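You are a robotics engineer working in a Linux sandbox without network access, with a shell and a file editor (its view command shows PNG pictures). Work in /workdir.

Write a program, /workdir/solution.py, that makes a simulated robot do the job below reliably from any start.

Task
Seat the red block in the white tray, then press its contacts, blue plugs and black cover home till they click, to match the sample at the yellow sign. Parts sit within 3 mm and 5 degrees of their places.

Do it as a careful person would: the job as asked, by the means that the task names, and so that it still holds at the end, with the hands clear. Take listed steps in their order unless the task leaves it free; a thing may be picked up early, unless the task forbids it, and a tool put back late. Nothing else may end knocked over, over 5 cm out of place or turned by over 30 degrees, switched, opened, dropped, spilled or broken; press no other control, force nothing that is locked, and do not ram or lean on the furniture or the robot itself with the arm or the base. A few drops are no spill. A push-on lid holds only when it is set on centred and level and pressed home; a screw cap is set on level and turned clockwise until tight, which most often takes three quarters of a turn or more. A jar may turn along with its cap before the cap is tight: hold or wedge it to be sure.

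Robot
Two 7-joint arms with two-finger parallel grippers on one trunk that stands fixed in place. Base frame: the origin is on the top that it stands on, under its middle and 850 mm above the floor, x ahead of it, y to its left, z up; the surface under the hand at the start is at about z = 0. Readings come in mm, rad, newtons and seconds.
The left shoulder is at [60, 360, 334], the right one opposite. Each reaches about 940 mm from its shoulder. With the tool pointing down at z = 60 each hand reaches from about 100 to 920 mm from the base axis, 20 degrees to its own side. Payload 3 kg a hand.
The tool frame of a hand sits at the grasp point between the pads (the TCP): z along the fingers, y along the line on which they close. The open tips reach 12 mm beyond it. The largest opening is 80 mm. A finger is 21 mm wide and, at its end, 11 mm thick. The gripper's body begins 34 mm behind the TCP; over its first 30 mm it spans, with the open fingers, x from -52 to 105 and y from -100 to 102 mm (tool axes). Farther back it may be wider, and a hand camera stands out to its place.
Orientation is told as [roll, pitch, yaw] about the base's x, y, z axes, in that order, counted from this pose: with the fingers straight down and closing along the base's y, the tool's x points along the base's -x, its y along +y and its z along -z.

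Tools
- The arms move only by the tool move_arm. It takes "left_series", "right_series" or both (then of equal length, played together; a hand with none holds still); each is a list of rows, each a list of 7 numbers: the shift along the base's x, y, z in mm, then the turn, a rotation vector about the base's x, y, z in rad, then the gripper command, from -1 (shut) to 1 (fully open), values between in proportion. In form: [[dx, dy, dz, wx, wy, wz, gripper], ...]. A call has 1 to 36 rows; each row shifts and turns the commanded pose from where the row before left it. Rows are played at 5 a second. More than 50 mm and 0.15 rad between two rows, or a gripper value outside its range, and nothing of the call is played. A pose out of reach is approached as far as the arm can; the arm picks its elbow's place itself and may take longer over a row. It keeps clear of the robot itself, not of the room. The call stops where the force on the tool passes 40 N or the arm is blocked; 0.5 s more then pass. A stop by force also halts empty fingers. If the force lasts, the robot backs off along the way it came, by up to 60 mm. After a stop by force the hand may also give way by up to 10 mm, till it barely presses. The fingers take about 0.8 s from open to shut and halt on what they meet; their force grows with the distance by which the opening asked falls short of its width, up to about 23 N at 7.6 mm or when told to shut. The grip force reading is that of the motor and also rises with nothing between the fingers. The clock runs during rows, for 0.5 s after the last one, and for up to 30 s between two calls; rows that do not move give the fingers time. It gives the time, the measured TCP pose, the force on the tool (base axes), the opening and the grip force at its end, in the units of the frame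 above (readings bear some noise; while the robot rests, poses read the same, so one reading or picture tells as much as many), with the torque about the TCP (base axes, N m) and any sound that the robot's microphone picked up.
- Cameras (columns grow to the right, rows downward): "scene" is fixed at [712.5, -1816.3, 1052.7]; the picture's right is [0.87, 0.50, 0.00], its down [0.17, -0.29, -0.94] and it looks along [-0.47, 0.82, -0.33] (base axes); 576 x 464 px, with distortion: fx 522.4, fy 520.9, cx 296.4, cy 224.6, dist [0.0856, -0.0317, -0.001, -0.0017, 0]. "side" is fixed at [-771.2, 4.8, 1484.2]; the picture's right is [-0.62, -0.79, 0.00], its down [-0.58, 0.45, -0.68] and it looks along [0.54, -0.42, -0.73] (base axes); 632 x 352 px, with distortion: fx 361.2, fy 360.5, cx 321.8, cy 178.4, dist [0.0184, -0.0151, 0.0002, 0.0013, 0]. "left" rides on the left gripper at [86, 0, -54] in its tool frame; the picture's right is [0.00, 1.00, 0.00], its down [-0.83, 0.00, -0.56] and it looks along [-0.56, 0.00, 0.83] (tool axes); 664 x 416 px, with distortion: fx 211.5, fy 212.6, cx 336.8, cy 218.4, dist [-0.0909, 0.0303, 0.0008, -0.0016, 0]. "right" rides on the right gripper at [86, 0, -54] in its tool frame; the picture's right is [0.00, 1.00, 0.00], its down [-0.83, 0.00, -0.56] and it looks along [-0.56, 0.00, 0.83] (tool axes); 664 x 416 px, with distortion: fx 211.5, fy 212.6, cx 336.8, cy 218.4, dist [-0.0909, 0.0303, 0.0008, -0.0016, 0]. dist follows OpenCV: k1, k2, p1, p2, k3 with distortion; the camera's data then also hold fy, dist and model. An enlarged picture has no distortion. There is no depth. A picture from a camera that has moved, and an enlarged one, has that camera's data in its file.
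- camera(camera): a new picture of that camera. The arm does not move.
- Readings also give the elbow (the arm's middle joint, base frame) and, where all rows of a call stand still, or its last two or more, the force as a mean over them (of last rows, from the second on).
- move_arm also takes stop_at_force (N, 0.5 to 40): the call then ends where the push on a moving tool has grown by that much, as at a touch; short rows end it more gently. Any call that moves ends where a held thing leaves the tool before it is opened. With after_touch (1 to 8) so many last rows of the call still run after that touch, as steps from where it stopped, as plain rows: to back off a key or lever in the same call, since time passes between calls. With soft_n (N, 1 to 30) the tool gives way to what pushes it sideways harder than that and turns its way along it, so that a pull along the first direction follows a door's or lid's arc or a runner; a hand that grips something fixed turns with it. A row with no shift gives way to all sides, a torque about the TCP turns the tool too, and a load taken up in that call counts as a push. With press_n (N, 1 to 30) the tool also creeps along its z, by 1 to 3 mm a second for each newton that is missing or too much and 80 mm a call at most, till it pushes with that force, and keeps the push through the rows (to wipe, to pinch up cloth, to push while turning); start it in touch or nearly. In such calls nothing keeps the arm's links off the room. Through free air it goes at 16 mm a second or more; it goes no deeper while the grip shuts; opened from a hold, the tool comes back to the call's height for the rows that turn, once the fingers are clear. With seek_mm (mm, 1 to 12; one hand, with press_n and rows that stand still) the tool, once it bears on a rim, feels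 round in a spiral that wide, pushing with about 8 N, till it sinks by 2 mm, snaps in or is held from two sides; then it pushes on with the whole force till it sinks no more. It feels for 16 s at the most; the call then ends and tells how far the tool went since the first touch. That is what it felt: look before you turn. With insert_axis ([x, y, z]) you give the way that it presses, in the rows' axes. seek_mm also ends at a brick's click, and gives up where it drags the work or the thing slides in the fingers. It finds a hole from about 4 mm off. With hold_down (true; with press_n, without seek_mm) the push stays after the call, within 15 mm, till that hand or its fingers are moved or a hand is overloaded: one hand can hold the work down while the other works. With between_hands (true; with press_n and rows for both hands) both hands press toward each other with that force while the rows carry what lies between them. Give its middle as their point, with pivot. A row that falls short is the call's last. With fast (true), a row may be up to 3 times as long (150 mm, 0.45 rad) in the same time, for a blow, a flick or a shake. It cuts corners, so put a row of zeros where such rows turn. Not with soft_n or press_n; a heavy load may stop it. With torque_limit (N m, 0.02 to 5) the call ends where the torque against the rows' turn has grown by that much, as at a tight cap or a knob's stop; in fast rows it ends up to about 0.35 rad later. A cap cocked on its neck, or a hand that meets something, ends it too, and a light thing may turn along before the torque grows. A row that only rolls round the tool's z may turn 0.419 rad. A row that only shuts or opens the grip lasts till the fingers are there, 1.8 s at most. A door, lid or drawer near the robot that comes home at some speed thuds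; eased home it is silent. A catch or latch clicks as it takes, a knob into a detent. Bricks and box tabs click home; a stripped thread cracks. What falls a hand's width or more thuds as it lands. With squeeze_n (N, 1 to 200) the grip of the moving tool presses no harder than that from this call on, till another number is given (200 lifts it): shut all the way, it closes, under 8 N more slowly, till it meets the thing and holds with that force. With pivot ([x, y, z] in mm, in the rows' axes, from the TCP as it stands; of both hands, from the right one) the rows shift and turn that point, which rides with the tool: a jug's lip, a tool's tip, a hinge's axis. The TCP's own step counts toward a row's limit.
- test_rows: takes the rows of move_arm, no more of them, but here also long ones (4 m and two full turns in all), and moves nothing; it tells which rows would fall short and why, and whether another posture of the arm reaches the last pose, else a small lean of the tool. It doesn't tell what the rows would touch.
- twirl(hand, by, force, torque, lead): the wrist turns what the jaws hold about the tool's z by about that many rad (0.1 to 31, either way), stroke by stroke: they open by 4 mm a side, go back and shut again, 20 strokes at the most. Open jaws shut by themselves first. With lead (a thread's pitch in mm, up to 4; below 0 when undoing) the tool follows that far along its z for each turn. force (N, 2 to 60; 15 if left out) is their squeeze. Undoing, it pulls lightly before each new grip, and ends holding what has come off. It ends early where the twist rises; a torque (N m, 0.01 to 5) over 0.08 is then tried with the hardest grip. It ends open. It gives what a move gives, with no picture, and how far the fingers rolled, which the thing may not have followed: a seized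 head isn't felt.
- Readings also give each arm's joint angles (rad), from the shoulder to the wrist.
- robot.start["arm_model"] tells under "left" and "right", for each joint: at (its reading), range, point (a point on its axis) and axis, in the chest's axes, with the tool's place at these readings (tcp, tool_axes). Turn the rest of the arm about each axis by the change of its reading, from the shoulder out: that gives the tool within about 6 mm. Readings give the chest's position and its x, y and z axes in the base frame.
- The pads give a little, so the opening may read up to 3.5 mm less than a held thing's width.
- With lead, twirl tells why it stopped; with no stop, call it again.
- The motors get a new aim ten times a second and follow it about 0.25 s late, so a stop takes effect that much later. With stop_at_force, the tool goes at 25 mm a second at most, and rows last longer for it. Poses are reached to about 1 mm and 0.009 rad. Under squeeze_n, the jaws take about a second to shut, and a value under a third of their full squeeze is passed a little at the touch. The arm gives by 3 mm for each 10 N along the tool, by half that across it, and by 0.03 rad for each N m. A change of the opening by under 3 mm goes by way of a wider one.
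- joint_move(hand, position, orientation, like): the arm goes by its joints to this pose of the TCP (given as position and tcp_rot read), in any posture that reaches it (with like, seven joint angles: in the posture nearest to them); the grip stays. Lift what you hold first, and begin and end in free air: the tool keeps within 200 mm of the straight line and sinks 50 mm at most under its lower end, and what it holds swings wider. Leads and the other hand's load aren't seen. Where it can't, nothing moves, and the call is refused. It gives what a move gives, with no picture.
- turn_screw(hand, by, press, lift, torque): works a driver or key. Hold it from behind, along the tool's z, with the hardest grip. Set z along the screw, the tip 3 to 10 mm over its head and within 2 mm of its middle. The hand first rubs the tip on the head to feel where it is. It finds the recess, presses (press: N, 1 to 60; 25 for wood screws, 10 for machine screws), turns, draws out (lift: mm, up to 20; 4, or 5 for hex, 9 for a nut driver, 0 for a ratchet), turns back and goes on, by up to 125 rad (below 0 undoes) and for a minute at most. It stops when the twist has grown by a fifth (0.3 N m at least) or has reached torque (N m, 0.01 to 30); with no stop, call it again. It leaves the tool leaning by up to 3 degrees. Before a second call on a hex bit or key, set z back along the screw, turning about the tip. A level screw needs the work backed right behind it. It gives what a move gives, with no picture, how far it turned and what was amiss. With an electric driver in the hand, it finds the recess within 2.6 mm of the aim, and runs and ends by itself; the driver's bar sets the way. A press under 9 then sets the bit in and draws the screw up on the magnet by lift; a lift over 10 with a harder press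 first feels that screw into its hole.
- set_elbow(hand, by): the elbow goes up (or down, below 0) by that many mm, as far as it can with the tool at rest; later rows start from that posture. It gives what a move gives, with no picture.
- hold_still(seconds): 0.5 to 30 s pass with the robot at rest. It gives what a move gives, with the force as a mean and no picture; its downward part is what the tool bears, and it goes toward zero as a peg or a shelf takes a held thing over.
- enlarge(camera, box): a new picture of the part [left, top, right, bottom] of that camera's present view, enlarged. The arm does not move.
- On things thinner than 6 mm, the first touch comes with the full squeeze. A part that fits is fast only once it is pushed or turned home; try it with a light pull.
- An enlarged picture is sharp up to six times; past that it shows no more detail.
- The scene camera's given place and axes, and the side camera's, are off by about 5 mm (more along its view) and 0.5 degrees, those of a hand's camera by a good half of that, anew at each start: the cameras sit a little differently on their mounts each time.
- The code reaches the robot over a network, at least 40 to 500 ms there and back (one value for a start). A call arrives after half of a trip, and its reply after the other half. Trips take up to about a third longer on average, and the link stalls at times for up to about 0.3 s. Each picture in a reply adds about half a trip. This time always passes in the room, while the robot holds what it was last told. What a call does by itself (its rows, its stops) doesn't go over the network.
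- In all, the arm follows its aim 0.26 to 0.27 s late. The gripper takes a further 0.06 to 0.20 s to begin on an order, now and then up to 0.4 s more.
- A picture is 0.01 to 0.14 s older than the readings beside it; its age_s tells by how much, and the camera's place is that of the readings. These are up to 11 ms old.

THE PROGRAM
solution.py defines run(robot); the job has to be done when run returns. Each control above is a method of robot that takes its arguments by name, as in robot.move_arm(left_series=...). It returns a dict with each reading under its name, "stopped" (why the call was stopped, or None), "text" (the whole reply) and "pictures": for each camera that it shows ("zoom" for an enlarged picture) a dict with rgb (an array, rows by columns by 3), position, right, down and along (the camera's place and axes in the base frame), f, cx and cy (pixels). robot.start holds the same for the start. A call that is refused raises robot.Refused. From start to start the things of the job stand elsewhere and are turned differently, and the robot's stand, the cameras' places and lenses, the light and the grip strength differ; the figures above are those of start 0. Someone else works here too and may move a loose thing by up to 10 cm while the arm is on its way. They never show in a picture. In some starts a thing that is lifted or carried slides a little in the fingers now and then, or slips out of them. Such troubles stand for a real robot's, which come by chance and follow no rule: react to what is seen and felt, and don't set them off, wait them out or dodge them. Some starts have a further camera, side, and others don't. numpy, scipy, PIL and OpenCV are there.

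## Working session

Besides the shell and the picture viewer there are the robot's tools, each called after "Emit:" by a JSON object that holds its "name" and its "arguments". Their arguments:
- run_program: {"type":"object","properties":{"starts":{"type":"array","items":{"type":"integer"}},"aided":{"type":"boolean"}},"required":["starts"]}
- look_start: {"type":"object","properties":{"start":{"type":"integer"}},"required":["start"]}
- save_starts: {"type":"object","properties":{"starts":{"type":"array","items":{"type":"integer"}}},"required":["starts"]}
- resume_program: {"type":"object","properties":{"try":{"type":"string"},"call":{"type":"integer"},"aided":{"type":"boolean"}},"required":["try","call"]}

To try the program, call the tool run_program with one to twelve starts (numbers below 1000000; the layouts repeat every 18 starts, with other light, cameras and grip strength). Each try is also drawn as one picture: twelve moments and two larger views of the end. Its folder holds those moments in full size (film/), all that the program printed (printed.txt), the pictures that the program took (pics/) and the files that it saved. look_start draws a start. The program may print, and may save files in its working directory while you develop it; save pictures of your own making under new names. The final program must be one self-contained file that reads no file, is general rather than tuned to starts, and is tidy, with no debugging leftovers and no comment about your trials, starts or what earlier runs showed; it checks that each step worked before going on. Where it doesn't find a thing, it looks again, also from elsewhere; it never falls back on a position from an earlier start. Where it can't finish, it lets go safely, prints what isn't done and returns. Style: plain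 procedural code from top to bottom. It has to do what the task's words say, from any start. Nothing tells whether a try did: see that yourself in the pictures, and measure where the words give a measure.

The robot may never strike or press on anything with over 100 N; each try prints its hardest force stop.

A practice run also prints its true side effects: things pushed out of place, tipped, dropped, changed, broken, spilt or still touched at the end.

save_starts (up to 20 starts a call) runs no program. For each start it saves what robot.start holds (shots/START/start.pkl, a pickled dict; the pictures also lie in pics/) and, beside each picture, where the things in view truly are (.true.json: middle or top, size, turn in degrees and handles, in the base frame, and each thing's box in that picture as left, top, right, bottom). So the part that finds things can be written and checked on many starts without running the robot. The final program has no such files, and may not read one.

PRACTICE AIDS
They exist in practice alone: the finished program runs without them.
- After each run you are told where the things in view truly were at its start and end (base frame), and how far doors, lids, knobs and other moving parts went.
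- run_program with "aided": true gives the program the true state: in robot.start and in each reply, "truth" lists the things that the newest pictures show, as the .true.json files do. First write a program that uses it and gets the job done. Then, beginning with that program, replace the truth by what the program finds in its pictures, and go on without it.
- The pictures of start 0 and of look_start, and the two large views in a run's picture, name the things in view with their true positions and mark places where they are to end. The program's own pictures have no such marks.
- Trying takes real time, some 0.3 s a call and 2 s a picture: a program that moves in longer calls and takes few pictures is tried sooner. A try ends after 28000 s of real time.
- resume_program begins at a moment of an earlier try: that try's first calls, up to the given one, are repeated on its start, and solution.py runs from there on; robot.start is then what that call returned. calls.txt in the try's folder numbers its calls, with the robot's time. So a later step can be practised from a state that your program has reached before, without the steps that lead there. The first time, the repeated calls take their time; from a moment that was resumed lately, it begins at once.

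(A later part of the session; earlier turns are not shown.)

```bash
cd /workdir && ls runs | tail -10 && grep -l leant runs/045*/trace.txt; cat ctx.py; python3 ctx.py 045_start8017 645 1130 150 | head -230
```

```text
044_start8016
044_start8017
045_start8001
045_start8010
045_start8017
045_start8020
045_start8022
045_start8024
045_start8027
045_start8029
import sys,glob
d=glob.glob(f'/workdir/runs/{sys.argv[1]}')[0]; t0,t1=float(sys.argv[2]),float(sys.argv[3]); w=int(sys.argv[4]) if len(sys.argv)>4 else 230
for l in open(d+'/trace.txt'):
    if t0<=float(l[:7].split()[0])<=t1 and ' photo ' not in l: print(l.rstrip()[:w].replace('  ',' '))
 645.2  play r 6 4.0 <635.5 -146.4 17.0|45.3 0.0 0.0> err [ 0.8 -0.  1. ] F [ 0.3 0.5 -0.1] w 67.80 e-36 [ 322. -301. 519.]
 647.0  play r 1 <635.5 -146.4 16.8|45.2 0.0 0.0> err [ 0.5 -0.  0.4] F [-0.3 0.5 -0.4] w 49.80 e-36 [ 322. -301. 519.]
 647.0 closed <0.6 0.0 17.7|-0.0 0.2 -0.0> 49.80
 651.1 PRINT DROP cover row 9 of 14 [505.4 -88.9 109.1]
 652.0 PRINT cover: it slipped out of the fingers
 652.0 == seat_cover real 1477 cpu 257
 652.0 == search_patch [431.9 -72.7 117. ] real 1477 cpu 257
 654.8  play r 10 <580.1 -89.4 207.6|53.1 21.6 0.2> err [ 0.7 0.3 -0.2] F [0.2 1. 0.5] w 0.10 e-26 [ 261. -285. 580.]
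 657.4  play r 7 <361.1 43.1 214.6|53.1 16.2 -0.1> err [-0.9 -2.8 0.1] F [-0.3 0.1 0.1] w 0.10 e-29 [ 163. -270. 629.]
 659.1  play r 3 <478.6 33.4 196.9|53.2 32.5 0.0> err [-0.6 -1.3 -1.2] F [ 0.1 0.5 -0.2] w 0.10 e-42 [ 265. -226. 546.]
 659.1 find_part [pic85,pic86,pic87] cover None None
 659.1 propped [pic85,pic86,pic87] cover None None
 659.1 find_pins [pic85,pic86,pic87] s[ 563. -103.6  3.4  97.2]:0.24 s[ 381.1 -216.6  4.2  94.8]:0.21 s[302.1 41.8 20.9  1.1]:0.18 s[498.2 
 659.1 == survey real 1551 cpu 316
 690.9  play r 4 <573.3 5.8 300.3|53.0 31.1 0.2> err [-1.6 -0.8 0.9] F [ 0.4 0.1 -0.7] w 0.10 e-19 [ 288. -220. 524.]
 693.3  play r 6 <348.3 8.8 326.7|53.2 6.8 -0.1> err [-1.5 1.  0.5] F [ 1. -0.3 -0.5] w 0.10 e30 [ 56. -317. 659.]
 695.2  play r 4 <368.5 131.0 304.3|53.1 26.4 -0.1> err [1.9 0.7 0.8] F [0.2 0.5 0.4] w 0.10 e-52 [ 215. -212. 583.]
 698.1  play r 8 <558.5 -114.0 318.8|53.3 11.8 0.0> err [-0.7 0.4 -1.1] F [-0.5 -0.7 0.2] w 0.10 e-13 [ 179. -316. 633.]
 698.1 find_part [pic88,pic89,pic90,pic91] block <521.9 -23.1 15.3|122.1 0.0 -0.0> 0.53
 698.1 find_part [pic88,pic89,pic90,pic91] cover None None
 698.1 find_part [pic88,pic89,pic90,pic91] rack <391.6 -61.2 0.2|135.0 0.0 0.0> 0.82
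 698.1 find_pins [pic88,pic89,pic90,pic91] s[609.4 -47.  20.8  2.6]:0.26 s[ 557.4 -121.6  5.  94.2]:0.20 s[604.4 -88.5  4.1 94.8]:0.18 s[292.
 698.1 == survey real 1624 cpu 340
 724.0  play r 6 <468.4 96.0 298.7|53.1 32.6 -0.0> err [-0.2 -0.2 0.4] F [-0.5 1.  0.2] w 0.10 e-39 [ 261. -194. 528.]
 727.1  play r 5 <456.2 -79.9 329.2|53.1 5.4 -0.1> err [0.5 2.4 1. ] F [-0.9 0.1 -0.3] w 0.10 e22 [ 82. -318. 658.]
 729.4  play r 6 <316.4 93.7 314.6|52.9 15.1 -0.4> err [ 1.1 1.4 -1. ] F [-0.1 -0.3 -0.4] w 0.10 e-23 [ 134. -275. 641.]
 732.5  play r 9 <611.0 -80.2 307.5|53.1 22.9 0.1> err [ 0. -4.4 0.7] F [ 0.8 -0.1 -0.4] w 0.10 e-26 [ 269. -283. 571.]
 732.5 find_part [pic92,pic93,pic94,pic95] block <522.4 -24.4 14.9|122.3 0.0 -0.0> 0.52
 732.5 find_part [pic92,pic93,pic94,pic95] cover None None
 732.5 find_part [pic92,pic93,pic94,pic95] rack <391.4 -61.2 0.2|135.0 0.0 0.0> 0.81
 732.5 find_pins [pic92,pic93,pic94,pic95] s[ 543.7 -130.   5.  92.7]:0.23 s[608.7 -46.9 20.9  2.8]:0.23 s[401.7 -74.6 25.5  1.8]:0.20 s[ 564
 732.5 == search_patch [168.3 -0.6  0. ] real 1691 cpu 365
 760.9  play r 14 <127.5 142.4 202.8|53.0 25.5 -0.1> err [-0.9 3.4 -1.5] F [ 0. -0.2 -1. ] w 0.10 e-77 [ 158. -214. 610.]
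 763.5  play r 7 <285.9 -37.1 218.4|53.3 12.6 0.2> err [ 0.3 1.8 -0.4] F [ 0.2 -0.9 0.2] w 0.10 e38 [ 44. -317. 658.]
 765.7  play r 5 <131.0 49.1 227.2|53.3 6.5 -0.1> err [0.5 2.4 0.4] F [-0.2 0.6 -0.1] w 0.10 e68 [ -3. -324. 654.]
 765.7 find_part [pic96,pic97,pic98] cover None None
 765.7 propped [pic96,pic97,pic98] cover None None
 765.7 find_pins [pic96,pic97,pic98] s[ 44. 142.2  4.9 92.3]:0.24 s[196.5 111.9  6.2 91.5]:0.18 s[282.7 15.7 20.7  1.9]:0.13 s[134.1 35.2 2
 765.7 == search_patch [ 352.3 -138.6  0. ] real 1781 cpu 412
 797.5  play r 4 <283.2 -26.6 216.8|53.2 14.1 0.2> err [1.1 2.1 0. ] F [-0.4 1.1 0.3] w 0.10 e30 [ 59. -307. 660.]
 800.2  play r 7 <500.3 -146.1 204.5|52.9 24.1 -0.1> err [ 0.3 0.8 -1.4] F [ 0.1 -0.4 0.2] w 0.10 e-18 [ 201. -311. 623.]
 801.9  play r 3 <394.2 -155.2 226.6|53.4 5.7 -0.1> err [-1.7 0.6 -1.2] F [-0.4 0.5 -0.4] w 0.10 e38 [ 37. -330. 656.]
 801.9 find_part [pic99,pic100,pic101] cover None None
 801.9 propped [pic99,pic100,pic101] cover None None
 801.9 find_pins [pic99,pic100,pic101] s[449.  -9.2  4.6 92.6]:0.23 s[ 395.9 -212.4  20.9  0.7]:0.13 s[267.3 -83.9 20.5  1.6]:0.12 s[ 487.5 -
 801.9 == search_patch [ 536.3 -276.6  0. ] real 1857 cpu 454
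 833.8  play r 4 <504.7 -236.5 228.3|53.0 6.0 0.2> err [ 0.7 -0.9 0.9] F [-0.8 0.1 0. ] w 0.10 e7 [ 118. -337. 654.]
 835.9  play r 4 <644.7 -221.0 197.4|53.2 32.0 -0.0> err [ 0.2 -2.7 -1.3] F [0.1 1.1 0. ] w 0.10 e-8 [ 303. -311. 550.]
 837.8  play r 4 <656.7 -313.8 217.6|53.0 13.5 -0.2> err [-2.1 0.7 -0. ] F [-0.1 0. -0.5] w 0.10 e-16 [ 250. -362. 600.]
 837.8 find_part [pic102,pic103,pic104] cover None None
 837.8 propped [pic102,pic103,pic104] cover None None
 837.8 find_pins [pic102,pic103,pic104] s[ 648.2 -410.7  21.1  2.2]:0.26 s[ 614.3 -401.3  21.   2.9]:0.23 s[ 447. -389.   3.9  94.8]:0.16 s
 837.8 == search_patch [680.3 -84.6  0. ] real 1938 cpu 495
 870.1  play r 6 <730.5 -105.2 228.8|53.2 6.2 -0.1> err [-1.  0.5 1.5] F [ 0.4 0.8 -1. ] w 0.10 e-30 [ 320. -294. 519.]
 870.1  noway r <705.0 35.9 198.7|53.1 31.9 -0.0> strain 1.39 n6 every row is in reach
 870.1  noway r <827.3 -88.2 204.9|53.1 24.8 0.0> strain 1.48
 872.3  play r 5 <611.1 21.4 220.6|53.1 13.0 0.2> err [0.3 1. 2.7] F [ 0.2 -0.1 -0.6] w 0.10 e-38 [ 290. -247. 541.]
 872.3  noway r <785.5 -23.2 198.5|53.1 32.1 0.0> strain 1.54 n5 every row is in reach
 872.3 find_part [pic105,pic106] cover None None
 872.3 propped [pic105,pic106] cover <570.0 -78.7 3.1|35.2 0.8 34.2> 0.60
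 872.3 find_pins [pic105,pic106] s[554.6 22.9  9.7 90.2]:0.23 s[566.7 48.4 21.1  1.3]:0.22 s[546.9 14.7 28.8  0.5]:0.18 s[675. -70.4  6. 
 872.3 == search_patch [496.3 53.4  0. ] real 2033 cpu 546
 903.6  play r 1 <624.2 18.0 217.1|53.1 14.4 -0.1> err [0.7 1.6 0.6] F [ 0.2 -0.2 -0.6] w 0.10 e-35 [ 297. -244. 526.]
 906.0  play r 6 <449.2 192.2 206.7|53.1 23.5 0.1> err [2.5 0.2 0.6] F [-0.4 0.5 0.1] w 0.10 e-41 [ 260. -147. 478.]
 906.0  noway r <598.4 117.8 198.4|53.1 32.3 -0.0> strain 1.27 n6 every row is in reach
 907.7  play r 3 <469.6 84.9 227.6|53.5 5.5 0.1> err [-0.4 -3.3 -0.3] F [-0.3 -0.7 0. ] w 0.10 e-44 [ 216. -255. 603.]
 907.7 find_pins [pic107,pic108,pic109] s[591.4 -40.  27.9  2.7]:0.24 s[546.3 33.9 21.1  2. ]:0.19 s[449.9 169.4 -0.6 98.6]:0.19 s[482.4 43.6
 907.7 == search_patch [312.3 191.4  0. ] real 2080 cpu 557
 907.7  noway r <458.1 192.8 204.1|53.1 25.7 0.0> strain 1.02 n3 every row is in reach
 907.7  noway r <243.9 291.3 219.0|53.1 12.3 0.0> strain 0.78 n8 right hand would fall short: row 8 (row 8: the arm would meet the other arm; short b
 907.7  noway r <329.5 315.5 199.1|53.1 31.4 -0.0> strain 1.28
 921.1  play r 3 <369.3 166.5 226.5|53.2 6.7 0.1> err [-1.9 -0.3 -0.2] F [-0.5 0.4 -0.5] w 0.10 e-53 [ 201. -226. 596.]
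 921.1  noway r <411.3 258.9 198.3|53.1 32.4 -0.0> strain 1.24 n3 every row is in reach
 922.8  play r 3 <290.2 221.7 226.8|52.9 5.6 -0.1> err [ 1.1 -1.4 -1.3] F [0.5 0. 0.8] w 0.10 e-62 [ 190. -199. 586.]
 922.8  noway r <260.6 329.5 206.6|53.1 23.2 0.0> strain 1.11 n3 every row is in reach
 922.8 find_pins [pic110,pic111] s[401.8 198.6  8.3 91.9]:0.18 s[260.1 77.4 21.  0.8]:0.17 s[276.7 337.9  4.5 91.1]:0.16 s[448.3 156.7  3.9 
 930.5  play r 9 <560.3 -31.8 141.4|12.2 0.1 0.1> err [-0.9 -0.4 -1.1] F [-1.2 0.1 -0.2] w 0.10 e-31 [ 244. -277. 588.]
 932.2  play r 3 <587.4 -147.7 141.0|12.3 0.0 0.2> err [ 0.9 1. -1.5] F [-0.4 0.9 -0.1] w 0.10 e-25 [ 238. -315. 603.]
 932.2 best_part [pic112,pic113] cover <570.4 -78.1 3.5|35.3 -0.4 34.0> 0.48
 932.2 find_pins [pic112,pic113] s[518.1 -94.8 42.1  4.3]:0.21 s[550.5 -82.2 34.8  0.4]:0.14 s[595. -45.2 35.1  3.1]:0.12
 948.6  play r 6 <619.3 -62.9 61.8|35.3 0.0 10.1> err [ 1.7 -1. -0.2] F [-0.4 -0.4 0.1] w 55.30 e-74 [ 322. -305. 524.]
 948.6 grasp cover <570.4 -78.1 3.5|35.3 -0.4 34.0> [right,<614.7 -57.7 19.9|35.4 -0.1 10.2>] 55
 951.4  play r 6 4.0 <613.4 -58.1 19.2|35.3 -0.1 10.1> err [-1. -0.3 -0.7] F [ 1.2 -0.5 0.1] w 55.30 e-76 [ 334. -297. 500.]
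 953.6  play r 1 <613.6 -58.5 19.3|35.3 -0.2 10.0> err [-0.4 -0.6 -0.3] F [ 0.3 0.1 -0.4] w 19.50 e-76 [ 334. -297. 500.]
 954.7  play r 1 <613.7 -58.5 19.3|35.3 -0.2 10.1> err [-0.1 -0.3 -0.2] F [0.5 0.4 0.5] w 55.00 e-76 [ 334. -297. 500.]
 954.7 PRINT cover: the fingers did not close on it
 954.7 == seat_cover real 2155 cpu 577
 954.7 == search_patch [ 619.3 -157.6  0. ] real 2155 cpu 577
 954.7  noway r <715.1 -87.1 198.2|53.1 32.6 0.0> strain 1.17 n7 every row is in reach
 957.9  play r 7 <600.3 -126.9 227.0|53.2 5.2 0.1> err [ 1.  2.1 -1.3] F [ 0.3 -0.2 -0.5] w 54.30 e-28 [ 223. -320. 612.]
 959.9  play r 4 <566.1 -20.1 207.0|52.9 22.8 0.0> err [ 0.6 0. -0. ] F [-0.8 0.1 0.5] w 54.30 e-40 [ 278. -261. 556.]
 962.6  play r 7 <749.5 -195.6 214.5|53.4 15.5 0.1> err [-1.3 -2.3 -0.8] F [-0.5 -1.1 -0.1] w 54.30 e-19 [ 339. -313. 496.]
 962.6 find_part [pic115,pic116,pic117] cover <593.7 -110.3 -13.0|40.3 0.0 0.0> 0.66
 962.6 find_pins [pic115,pic116,pic117] s[ 536.8 -141.8  11.8  2.7]:0.17 s[ 705.7 -100.8  2.  95.5]:0.16 s[ 746.1 -127.2  1.  96.9]:0.15 s
 979.0  play r 4 <649.0 -138.0 128.9|64.9 -0.2 -0.2> err [ 1.9 1.2 -1.3] F [ 0. -0.4 0.1] w 54.30 e-60 [ 292. -337. 562.]
 980.7  play r 3 <538.5 -88.9 131.8|65.0 0.0 -0.3> err [ 0.2 -0.3 1.6] F [ 0.8 -0.6 -0.8] w 54.30 e-53 [ 241. -319. 605.]
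 980.7 best_part [pic118,pic119] cover <593.0 -109.6 -13.0|40.4 0.5 0.9> 0.77
 980.7 find_pins [pic118,pic119] s[630.3 -66.8  9.8 94. ]:0.30 s[595. -91.3 12.6  2.3]:0.19 s[ 545.8 -131.7  28.2  3. ]:0.19 s[539.4 -87.1 4
 980.7 == push_out cover <593.0 -109.6 -13.0|40.4 0.5 0.9> real 2208 cpu 599
 992.1  play r 11 <648.3 -60.9 62.6|130.5 0.2 0.2> err [-0.7 1.1 0.6] F [-0.5 -0.3 0.7] w 0.00 e-98 [ 341. -327. 499.]
 992.1 grasp cover <593.0 -109.6 -13.0|40.4 0.5 0.9> [right,<649.0 -62.0 18.0|130.4 0.0 0.0>] 0
 994.8  play r 6 4.0 <648.0 -62.3 16.8|130.4 0.2 0.1> err [-1. -0.3 -1.2] F [-0.2 0.1 -0.8] w 0.00 e-103 [ 357. -325. 470.]
 994.8 lower -1.20
 997.2  play r 9 6.0 <615.6 -89.2 17.0|130.4 0.2 0.1> err [-1.  0.1 -0.5] F [0. 0.8 0.5] w 0.00 e-107 [ 343. -341. 495.]
 998.3  play r 2 <619.1 -86.1 62.6|130.5 0.2 0.2> err [-0.1 0.6 0.3] F [-0.6 -0.5 -0.1] w 0.00 e-105 [ 329. -345. 523.]
 998.3 PRINT cover: there was no room to take it
 998.3 == seat_cover real 2225 cpu 601
1000.7  play r 4 <614.1 -98.3 131.1|128.5 -0.2 -0.2> err [-1.4 -0.1 0.9] F [ 0. -0.1 -0.1] w 0.00 e-97 [ 294. -357. 563.]
1002.4  play r 3 <522.4 -175.0 132.2|128.5 -0.1 -0.3> err [ 0.7 -2.  2. ] F [ 1.8 -0.5 0.4] w 0.00 e-70 [ 217. -372. 621.]
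1002.4 best_part [pic120,pic121] cover <564.9 -132.1 -14.8|40.1 -1.2 2.3> 0.76
1002.4 find_pins [pic120,pic121] s[ 513. -155.9  25.2  8.3]:0.18 s[ 564.2 -151.2  10.6  4.2]:0.18 s[ 547.9 -132.3  11.7  2.1]:0.17 s[ 519.7
1010.6  play r 14 <536.6 -156.0 60.7|40.0 0.2 0.0> err [ 0.8 0.6 -1.3] F [-0.3 0.  0.4] w 68.00 e-53 [ 265. -330. 583.]
1010.6 grasp cover <564.9 -132.1 -14.8|40.1 -1.2 2.3> [right,<535.8 -156.6 13.3|40.1 0.0 0.0>] 68
1013.7  play r 7 4.0 <537.0 -156.4 13.7|40.1 0.2 -0.1> err [0.8 0.7 0.4] F [-0.4 -0.1 0.1] w 68.00 e-61 [ 297. -325. 556.]
1016.1  play r 1 <536.7 -156.4 13.7|40.0 -0.4 0.2> err [0.2 0.4 0.2] F [-0.1 0.3 -0.2] w 49.40 e-61 [ 299. -325. 555.]
1016.1 closed <-36.1 -0.0 -4.8|-180.0 1.6 0.0> 49.40
1016.1 == hand_over right real 2254 cpu 607
1020.9 PRINT DROP cover row 2 of 17 [ 536.6 -156.7  85.6]
1021.8 PRINT cover: it slipped out of the fingers
1021.8 == seat_cover real 2263 cpu 607
1021.8 == search_patch [460.  -0.9 229.1] real 2263 cpu 607
1021.8 unwind right [-0.983, 1.401, 1.346, 2.583, -0.337, -0.024, -1.33]
1022.7  play r 1 <460.1 -0.9 239.3|90.1 -75.2 -0.1> err [ 0.1 0.1 -0.7] F [-0.1 0.1 0.1] w 0.10 e-326 [ 300. -582. 375.]
1023.9 unwound joint [-0.984, 1.36, 1.422, 2.595, -0.037, -0.026, -1.545] None
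1028.6  play r 15 <469.3 125.3 200.0|52.9 31.1 0.1> err [-0.5 -1.2 0.6] F [ 0. -0.2 -0.3] w 0.10 e-56 [ 285. -181. 489.]
1031.5  play r 5 <526.0 -29.1 225.9|53.2 7.4 -0.2> err [-0.3 -0.4 -0.1] F [-1.  0.3 0.6] w 0.10 e-47 [ 215. -308. 616.]
1034.4  play r 5 <394.0 93.8 221.9|53.3 11.3 0.2> err [0.8 0.3 1.8] F [-0.2 -0.7 0.9] w 0.10 e-64 [ 210. -264. 610.]
1034.4 find_part [pic123,pic124,pic125] cover <565.4 -133.0 -12.7|39.5 0.0 -0.0> 0.75
1034.4 find_pins [pic123,pic124,pic125] s[425.2 -95.  25.4  3. ]:0.26 s[586.3 -98.  12.8  6.5]:0.23 s[356.8 -26.7 24.6  3.9]:0.18 s[563.7 41.6
1052.3  play r 6 <535.2 -80.2 129.9|23.9 0.0 0.1> err [-2.9 -0.1 -0.6] F [-1.2 0.4 0.7] w 0.10 e-54 [ 242. -315. 604.]
1054.1  play r 3 <587.0 -189.2 130.7|24.0 0.0 0.3> err [0.5 0.7 0.2] F [ 0.3 -0.9 0.1] w 0.10 e-50 [ 246. -352. 603.]
1054.1 best_part [pic126,pic127] cover <564.8 -132.9 -13.0|39.3 0.2 1.0> 0.74
1054.1 find_pins [pic126,pic127] s[ 612. -104.7  13.3  94.5]:0.25 s[ 525.5 -162.5  27.7  1.4]:0.21 s[588.4 -95.7 29.  5.3]:0.14 s[518.4 -96.
1063.1  play r 5 <535.0 -158.7 63.0|39.2 0.0 -0.2> err [-0.4 -1.8 1. ] F [ 0.2 -0.1 -0.4] w 68.10 e-68 [ 273. -344. 582.]
1063.1 grasp cover <564.8 -132.9 -13.0|39.3 0.2 1.0> [right,<535.4 -156.9 13.3|39.3 0.0 0.0>] 68
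1066.2  play r 7 4.0 <534.6 -156.6 12.8|39.2 0.0 -0.2> err [-0.1 -0.1 -0.5] F [-0.2 0.4 0.5] w 68.10 e-69 [ 299. -333. 553.]
1068.7  play r 1 <534.6 -156.5 12.8|39.2 -0.1 -0.3> err [-0.1 0. -0.3] F [-0.1 0.6 -0.6] w 49.20 e-69 [ 299. -333. 553.]
1068.7 closed <-38.6 0.0 -7.3|180.0 -1.0 -0.0> 49.20
1068.7 == hand_over right real 2343 cpu 630
1073.2  play r 17 <461.3 -0.1 231.7|90.6 -75.6 -0.7> err [ 1.3 -0.1 1.7] F [0.1 0.4 0.1] w 49.20 e-323 [ 305. -574. 361.]
1075.9 elbow -323.06 -> -271.01 [ 286.5 -520.9 499.9] None
1081.0  play l 17 <462.0 150.6 295.6|-89.6 -77.6 0.0> err [ 0.6 -0. -2.7] F [0.1 0.1 0. ] w 68.20 e-4 [102. 334. 656.]
1082.0  play l 2 <509.5 91.7 284.1|-90.1 -77.6 -0.3> err [-1.8 -0.3 -1.3] F [ 0.1 -0.1 -0.2] w 68.20 e42 [161. 349. 649.]
1083.4  play l 2 <460.7 68.6 279.7|-90.2 -77.6 0.2> err [-0.6 1. -0.3] F [-0.1 -0.4 -0.4] w 68.20 e15 [122. 333. 654.]
1086.2  play l 7 4.0 <460.4 21.5 271.6|-87.7 -77.2 -1.1> err [-0.3 0.  0. ] F [-0.9 -0.1 0.5] w 68.20 e23 [138. 325. 652.]
1088.0  play l 1 <461.1 21.5 271.9|-87.8 -77.2 -0.9> err [0.5 0. 0.3] F [ 1.2 -0.5 0.6] w 49.90 e24 [137. 327. 650.]
1088.0 closed <-4.7 -0.0 20.7|-0.0 -27.8 0.0> 49.90
1089.1  play r 1 <460.9 0.1 231.0|90.5 -75.5 -0.5> err [0.4 0.1 0.3] F [ 0.2 -0.7 -0.5] w 61.50 e-274 [ 287. -524. 502.]
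1090.3  play r 3 <460.4 -84.9 252.4|90.5 -75.5 -0.5> err [-0.2 2.2 -0.9] F [0. 0.8 0.3] w 61.50 e-247 [ 206. -560. 547.]
1092.1 elbow -247.40 -> -81.79 [ 154.1 -394.6 646.1] None
1096.3  play r 17 <565.5 -564.7 419.6|22.9 -0.1 0.1> err [ 0.5 0.3 -0.4] F [ 0.7 0.2 -0.4] w 61.50 e-26 [ 114. -410. 650.]
1100.3  play l 15 <434.7 -80.9 118.5|-57.4 28.0 0.6> err [ 0.2 0.7 -0.9] F [ 0.3 -0.3 -0.4] w 49.90 e42 [258. 192. 531.]
1100.3 base pic131 <523.0 -23.0 14.9|121.8 0.0 -0.0> 0.78
1102.5  play l 4 <525.7 -26.9 107.9|-58.0 27.9 0.0> err [-0.2 0.8 -0.5] F [-0.9 -0.2 0.4] w 49.90 e28 [289. 206. 510.]
1103.5  play l 1 6.0 <526.1 -28.2 100.4|-58.5 27.9 -0.1> err [ 0.2 -0.5 -0. ] F [-0.3 -0.5 0.1] w 49.90 e27 [291. 203. 505.]
1103.5 held <-3.1 -0.6 19.0|-0.5 -27.3 0.5>
1105.0  play l 2 5.0 <527.1 -27.9 88.4|-58.3 27.4 0.4> err [ 0.6 -0.1 0.2] F [-0.1 -0.2 -0.8] w 49.90 e28 [293. 203. 501.]
1105.0 lower 0.22
1107.8  play l 13 4.0 <527.7 -28.3 68.9|-58.3 27.4 0.4> err [ 1.2 -0.5 10.7] F [-1.1 0.5 -0.2] w 49.90 e27 [296. 198. 491.] ['stopped in row 11 (lef
1107.8 lower 10.72
1109.6  play l 6 9.0 <526.1 -26.9 54.5|-58.2 27.4 0.5> err [-0.4 0.9 -0.1] F [0.6 0.3 0.4] w 49.90 e25 [300. 194. 484.]
1109.6 lower -3.68
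1110.7  play l 1 <526.1 -26.9 54.5|-58.7 27.4 0.5> err [-0.2 0.6 -0. ] F [-0.4 -0.5 0.1] w 58.80 e29 [300. 198. 485.]
1111.6  play l 1 <524.3 -28.0 89.5|-58.8 27.3 0.5> err [-1.9 -0.8 -0. ] F [0.3 0.1 0. ] w 58.80 e26 [291. 201. 504.]
1113.2  play l 4 <522.6 -22.9 87.2|-58.3 -0.3 -0.2> err [-0.4 0.1 0.3] F [-0.2 0.5 -0.1] w 37.90 e51 [269. 253. 561.]
1118.0  play l 19 30.0 <523.4 -23.8 62.2|-58.2 -0.1 0.0> err [ 0.4 -0.8 12.3] F [0.1 0.5 0.3] w 37.90 e51 [277. 247. 549.] ['heard: snap', 'stopped i
1118.0 lower 0.30
1118.8  play l 1 <522.5 -23.3 97.7|-58.2 0.0 -0.1> err [-0.9 0.5 0.5] F [ 0.2 -0.3 0.1] w 37.90 e48 [262. 254. 567.]
1121.3  play l 3 <470.0 -50.7 171.6|-58.1 0.0 0.0> err [-0.2 0.3 -0.5] F [ 0.7 -0.7 0.4] w 37.90 e38 [211. 263. 608.]
1123.1  play l 3 <572.5 13.5 170.0|-58.3 0.1 -0.3> err [ 0.4 1.2 -2.1] F [ 0.3 0. -0.1] w 37.90 e41 [250. 281. 588.]
1123.1 best_part [pic133,pic134] cover <524.0 -23.2 29.4|-58.4 -0.3 -0.1> 0.89
1128.2  play l 16 <566.5 564.8 420.5|-22.7 -0.2 0.1> err [ 1.5 -0.2 0.5] F [-2. -0.3 -0.5] w 37.90 e2 [122. 387. 656.]
1128.2 PRINT Done.
```

View /workdir/runs/045_start8017/film.png

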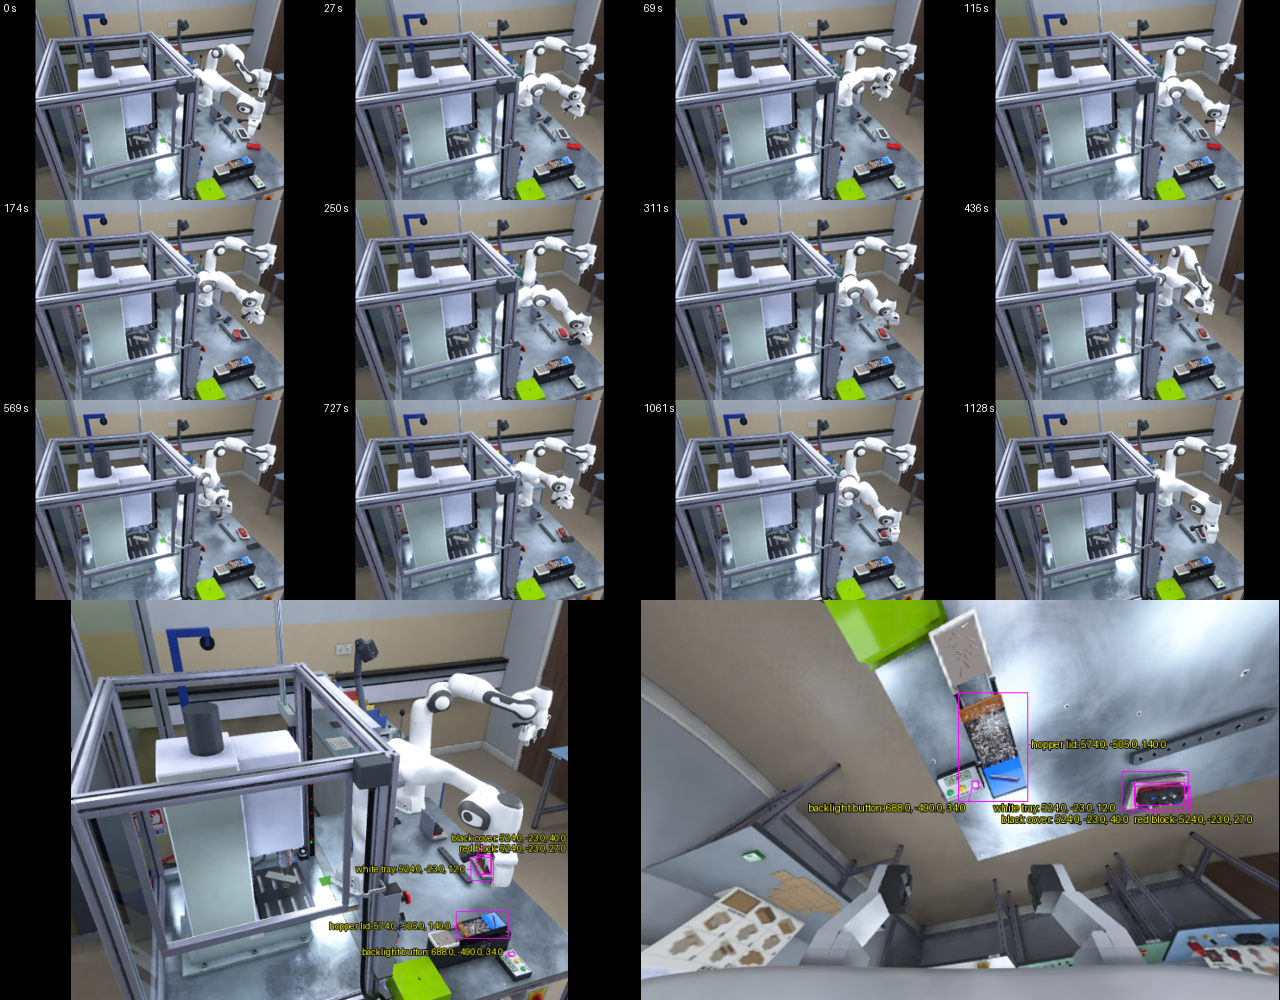

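```bash
cd /workdir && sed -n 1,140p src/d_motion.py; python3 ctx.py 045_start8017 128 150 260; echo; python3 ctx.py 045_start8010 364 390 260; echo;  python3 ctx.py 045_start8022 428 450 260
```

```text
# ---------------------------------------------------------------- moving

class Trouble(Exception):
    """A step did not work out."""


class NoRoom(Trouble):
    """The hand cannot get at a thing."""


def note(cell, reply):
    cell.now.update({key: value for key, value in reply.items() if key != "pictures"})
    cell.clicks += reply["text"].count("snap")
    return reply


def tool_pose(cell, hand):
    rotation = Rotation.from_euler("xyz", cell.now[hand + "_tcp_rot"]).as_matrix() @ TOOL_DOWN
    return np.array(cell.now[hand + "_position"], float), rotation


def tool_at(position, yaw, pitch=0.0):
    return np.array(position, float), turn(yaw, pitch) @ TOOL_DOWN


def to_polar(hand, pose):
    """A tool pose as seen from the shoulder: radius, bearing, height, lean (two numbers), twist of the wrist."""
    way = pose[0] - SHOULDER[hand]
    rotation = turn(-heading(way)) @ pose[1] @ TOOL_DOWN
    lean = swing(EZ, rotation[:, 2])
    twist = wrap(heading((lean.T @ rotation)[:, 0]) - EASY_YAW[hand])
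    lean_x, lean_y, _ = Rotation.from_matrix(lean).as_rotvec(degrees=True)
    return np.array([np.hypot(*way[:2]), heading(way), way[2], lean_x, lean_y, twist])


def from_polar(hand, polar):
    radius, bearing, height, lean_x, lean_y, twist = polar
    lean = Rotation.from_rotvec([lean_x, lean_y, 0], degrees=True).as_matrix()
    return (SHOULDER[hand] + turn(bearing) @ [radius, 0, height],
            turn(bearing) @ lean @ turn(twist + EASY_YAW[hand]) @ TOOL_DOWN)


def strain(hand, pose):
    """How near a pose is to the limits of the elbow and the wrist; above 1 it is beyond them."""
    _, bearing, _, lean_x, _, twist = polar = to_polar(hand, pose)
    inward = from_polar(hand, np.r_[polar[:5], -EASY_YAW[hand]])[1][:, 0]
    wrist = pose[0] - 210 * pose[1][:, 2] + 88 * inward
    stretch = np.linalg.norm(wrist - SHOULDER[hand])
    return max(abs(stretch - 450) / 245, (abs(twist) + 0.5 * abs(lean_x)) / 155)


def glide(hand, start, goal, step=44.0):
    """The poses after the start on the way to the goal, on an arc about the shoulder."""
    a, b = to_polar(hand, start), to_polar(hand, goal)
    by = b - a
    length = np.linalg.norm([by[0], np.radians(by[1]) * max(a[0], b[0]), by[2]])
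    swept = np.hypot(by[1] + by[5], np.hypot(by[3], by[4]) + 0.5 * abs(by[1]) * (np.abs([a[3:5], b[3:5]]).max() > 5))
    count = int(np.ceil(max(length / step, swept / 7.5, 1e-3)))
    return [from_polar(hand, a + t * by) for t in np.linspace(0, 1, count + 1)[1:]]


def rows_for(cell, hand, poses):
    grip = cell.opening[hand] / 40.0 - 1.0
    return [[*map(float, b[0] - a[0]), *map(float, Rotation.from_matrix(b[1] @ a[1].T).as_rotvec()), float(grip)]
            for a, b in zip([cell.aimed[hand]] + poses, poses)]


def play(cell, hand, poses, **options):
    """Moves through these poses, checks that the load is still held, and tells whether the move was stopped."""
    rows, start = rows_for(cell, hand, poses), cell.aimed[hand]
    for first in range(0, len(rows), 36):
        stopped = note(cell, cell.robot.move_arm(**{hand + "_series": rows[first:first + 36]}, **options))["stopped"]
        if stopped:
            break
    tool = tool_pose(cell, hand)
    missed = np.linalg.norm(tool[0] - poses[-1][0]) > 4 or angle_between(tool[1][:, 0], poses[-1][1][:, 0]) > 2
    cell.aimed[hand] = tool if stopped or missed or "press_n" in options else blend(poses[-1], tool, 0.4)
    if hand in cell.load and cell.now[hand + "_width"] < cell.load[hand].width - 2.5:
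        cell.lost = (start[0] + tool[0]) / 2
        del cell.load[hand]
        raise Trouble("it slipped out of the fingers")
    return bool(stopped)


def move(cell, hand, goal, step=44.0, **options):
    return play(cell, hand, glide(hand, cell.aimed[hand], goal, step), **options)


def nudge(cell, hand, by, step=44.0, **options):
    return move(cell, hand, shifted(cell.aimed[hand], by), step, **options)


def set_fingers(cell, hand, opening):
    cell.opening[hand] = min(opening, 80.0)
    play(cell, hand, [cell.aimed[hand]])
    return cell.now[hand + "_width"]


def load_pose(cell, hand):
    return compose(tool_pose(cell, hand), cell.load[hand].pose)


def obstacles(cell, but=None, least=0.15):
    """The boxes of all things but one; the lower the least quality, the more of the doubtful ones are among them."""
    things = list(cell.parts.items()) + [pin[:2] for pin in cell.pins if pin[2] > least] + seated_pins(cell)
    return boxes_of([thing for thing in things if thing[1] is not but]) + cell.outskirts * (least < SURE)


def seated_pins(cell):
    return [(kind, hole_pose(cell, hole, -SHANK)) for hole, kind in cell.seated.items()]


def hole_pose(cell, hole, height):
    return compose(cell.parts["block"], (HOLES[hole] + height * EZ, np.eye(3)))


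def load_boxes(cell, hand, tool):
    return thing_boxes(cell.load[hand].name, compose(tool, cell.load[hand].pose)) if hand in cell.load else []


def hand_shape(cell, hand):
    bodies = finger_boxes(ORIGIN, max(cell.opening[hand], cell.now[hand + "_width"])) + palm_boxes(ORIGIN)
    load = load_boxes(cell, hand, ORIGIN)
    return shape_of(bodies + load + [(shifted(pose, 8 * EZ), half) for pose, half in load], 12.0, PALM_BALLS)


def route(cell, hand, goal):
    """The lowest way up, across and down to the goal that keeps the hand and its load clear of all things."""
    start, shape = cell.aimed[hand], hand_shape(cell, hand)
    things = obstacles(cell) + [CLUTTER]
    for z in np.arange(min(start[0][2], goal[0][2]), 450, 8.0):
        up, over = at_height(start, z), at_height(goal, z)
        if all(gap(shape, pose, things) > 12 for pose in [up] + glide(hand, up, over, 16.0)[::-1]):
            break
    poses = glide(hand, start, up) + [up] if up[0][2] > start[0][2] else []
    poses += glide(hand, up, over)
    return poses + [over] + glide(hand, over, goal) if over[0][2] > goal[0][2] else poses

 128.5  play r 6 4.0 <634.0 -148.4 22.3|13.0 0.0 0.1> err [-0.6 -1.2 0.1] F [ 0.3 1.3 -0.3] w 68.00 e-28 [ 317. -295. 524.]
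 130.1  play r 1 <634.0 -148.3 22.5|12.9 -0.1 0.1> err [-0.4 -0.6 0.3] F [0.5 0.5 0. ] w 49.90 e-28 [ 319. -295. 524.]
 130.1 closed <-0.7 0.0 22.2|-0.0 0.6 -0.0> 49.90
 135.3 PRINT block: it slipped out of the fingers
 135.3 == seat_block real 309 cpu 50
 135.3 == search_patch [ 544.3 -106.2  63.2] real 309 cpu 50
 138.1  play r 10 <476.8 19.7 212.4|52.9 17.9 -0.3> err [ 0.1 -0.5 0.3] F [0.1 0.1 0.4] w 0.20 e-48 [ 232. -268. 598.]
 141.4  play r 7 <690.3 -129.1 209.7|53.3 20.0 0.1> err [ 0.9 1. -0.1] F [0.3 0.6 0.7] w 0.20 e-26 [ 323. -292. 520.]
 144.1  play r 4 <558.1 -104.0 229.2|53.3 5.3 0.0> err [0.8 0.5 0.4] F [ 0. -0.4 -0.7] w 0.20 e-26 [ 200. -318. 625.]
 144.1 find_part [pic18,pic19,pic20] block None None
 144.1 propped [pic18,pic19,pic20] block <483.9 -64.5 18.2|112.1 -4.3 -24.5> 0.78
 144.1 find_pins [pic18,pic19,pic20] g[439.7 -59.9 20.6  1.2]:0.74 s[ 458.1 -191.4  21.   1.2]:0.57 s[ 409.1 -139.8  20.9  5.8]:0.26 s[ 455.2 -169.2  21.1  2.3]:0.20 s[408.  24.  21.  2.2]:0.17 s[ 470. -140.  26.4  3.1]:0.16 s[644.5 -38.9 

 364.0  play r 5 <506.0 -177.3 63.4|29.8 0.0 0.0> err [ 0.7 1.1 -0.1] F [ 0.1 -0.4 0.1] w 22.30 e-21 [ 238. -309. 600.]
 364.0 grasp silver <506.2 -178.4 0.5|0.0 -1.0 -0.0> [right,<505.8 -178.4 34.5|30.0 0.0 -0.0>] 22
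 366.3  play r 4 4.0 <505.3 -178.0 34.5|29.8 0.0 0.0> err [-0.1 -0.1 -0. ] F [-0.1 0.  0.3] w 22.30 e-24 [ 259. -305. 584.]
 367.3  play r 1 <505.2 -178.0 34.6|30.1 0.0 -0.1> err [-0.2 -0.1 0.1] F [-0.2 0.5 0.4] w 6.70 e-25 [ 259. -305. 584.]
 367.3 closed <-0.2 0.0 34.4|-0.0 0.0 -0.0> 6.70
 370.5 PRINT silver pin 3: it slipped out of the fingers
 370.5 == seat_pin 2 silver real 855 cpu 183
 370.5 == search_patch [ 496.9 -132.1  69.6] real 855 cpu 183
 372.3  play r 5 <602.4 -167.5 219.5|55.2 10.8 0.3> err [-0.9 -1.9 -1.3] F [0.1 0.4 0.3] w 0.00 e-16 [ 225. -319. 612.]
 374.4  play r 6 <461.6 6.6 202.6|55.1 27.5 -0.4> err [-0.1 0.8 -0. ] F [-0.1 -0.2 0. ] w 0.00 e-32 [ 231. -246. 588.]
 376.4  play r 5 <618.0 -87.5 200.3|55.5 30.3 0.1> err [-0.5 -0.4 0.6] F [0.1 1.4 0.1] w 0.00 e-10 [ 298. -255. 529.]
 376.4 find_pins [pic52,pic53,pic54] s[ 401. -129.8  19.8  0.8]:0.50 s[455. -19.2  5.9 91.8]:0.45 s[ 503.7 -153.7  20.3  4.3]:0.42 s[430.7  2.8 20.9  1.8]:0.17 s[548.6 -44.3 26.3  3. ]:0.16 s[ 421.3 -145.5  21.   3.1]:0.16 s[391.1 -58.6 24.
 385.9  play r 5 <453.3 -159.7 141.1|63.5 0.1 -0.2> err [0.6 0.2 0.3] F [-0.2 -0.5 -1. ] w 0.00 e-4 [ 149. -319. 645.]
 387.4  play r 3 <343.9 -107.0 141.0|63.4 0.2 -0.3> err [-1.5 -0.7 0.2] F [ 0.4 -0.4 -0.2] w 0.00 e18 [ 86. -313. 653.]
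 387.4 find_pins [pic55,pic56] s[ 400.9 -128.6  21.   0.1]:0.49 s[395.2 -97.5  3.6 93.5]:0.27 s[ 372.6 -145.7  20.9  1.2]:0.16

 430.2  play r 6 4.0 <338.2 160.2 16.9|-166.1 0.0 0.0> err [1.3 0.8 0.4] F [ 0.6 -0.3 -0.3] w 67.60 e-51 [ 227. -155. 530.]
 431.9  play r 1 <338.1 160.2 16.9|-166.1 0.1 0.0> err [0.7 0.5 0.2] F [-0.8 -0.1 -0.3] w 49.80 e-51 [ 227. -157. 526.]
 431.9 closed <-1.4 -0.0 17.2|-180.0 -0.3 -0.0> 49.80
 434.3 PRINT cover: it slipped out of the fingers
 434.3 == seat_cover real 1021 cpu 134
 434.3 == search_patch [347. 137.4 55.3] real 1021 cpu 134
 438.7  play r 18 <298.0 207.6 225.0|49.4 7.9 0.1> err [-0.7 0.  0.4] F [ 0.5 -0.3 0.9] w 0.00 e-7 [ 141. -185. 598.]
 438.7  noway r <477.1 163.3 200.1|49.4 30.0 0.0> strain 1.04 n18 every row is in reach
 440.8  play r 5 <443.8 95.0 224.1|49.3 10.1 0.0> err [0.3 0.6 2.2] F [ 0.6 -0.2 -0.3] w 0.00 e3 [ 177. -217. 601.]
 440.8  noway r <332.9 277.0 201.9|49.4 27.9 -0.0> strain 1.08 n5 every row is in reach
 442.4  play r 3 <364.6 136.9 226.3|49.5 5.3 -0.2> err [ 1.3 1.2 -2.5] F [-0.1 -0.2 -0.3] w 0.00 e2 [ 145. -218. 620.]
 442.4 find_part [pic63,pic64,pic65] cover <336.8 162.6 -1.0|18.3 -0.0 -0.0> 0.79
 442.4 find_pins [pic63,pic64,pic65] s[324.5  7.4 24.8  0.6]:0.32 s[301.  30.2 24.7  1.4]:0.30 s[394.8 48.4 44.4  2.9]:0.29 s[444.4  5.4 44.3  1.5]:0.22 s[280.9 53.7 24.5  4.5]:0.20 s[413.3 31.6 44.2  3.2]:0.20 s[487.8 116.2  6.1 94.2]:0.1
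```

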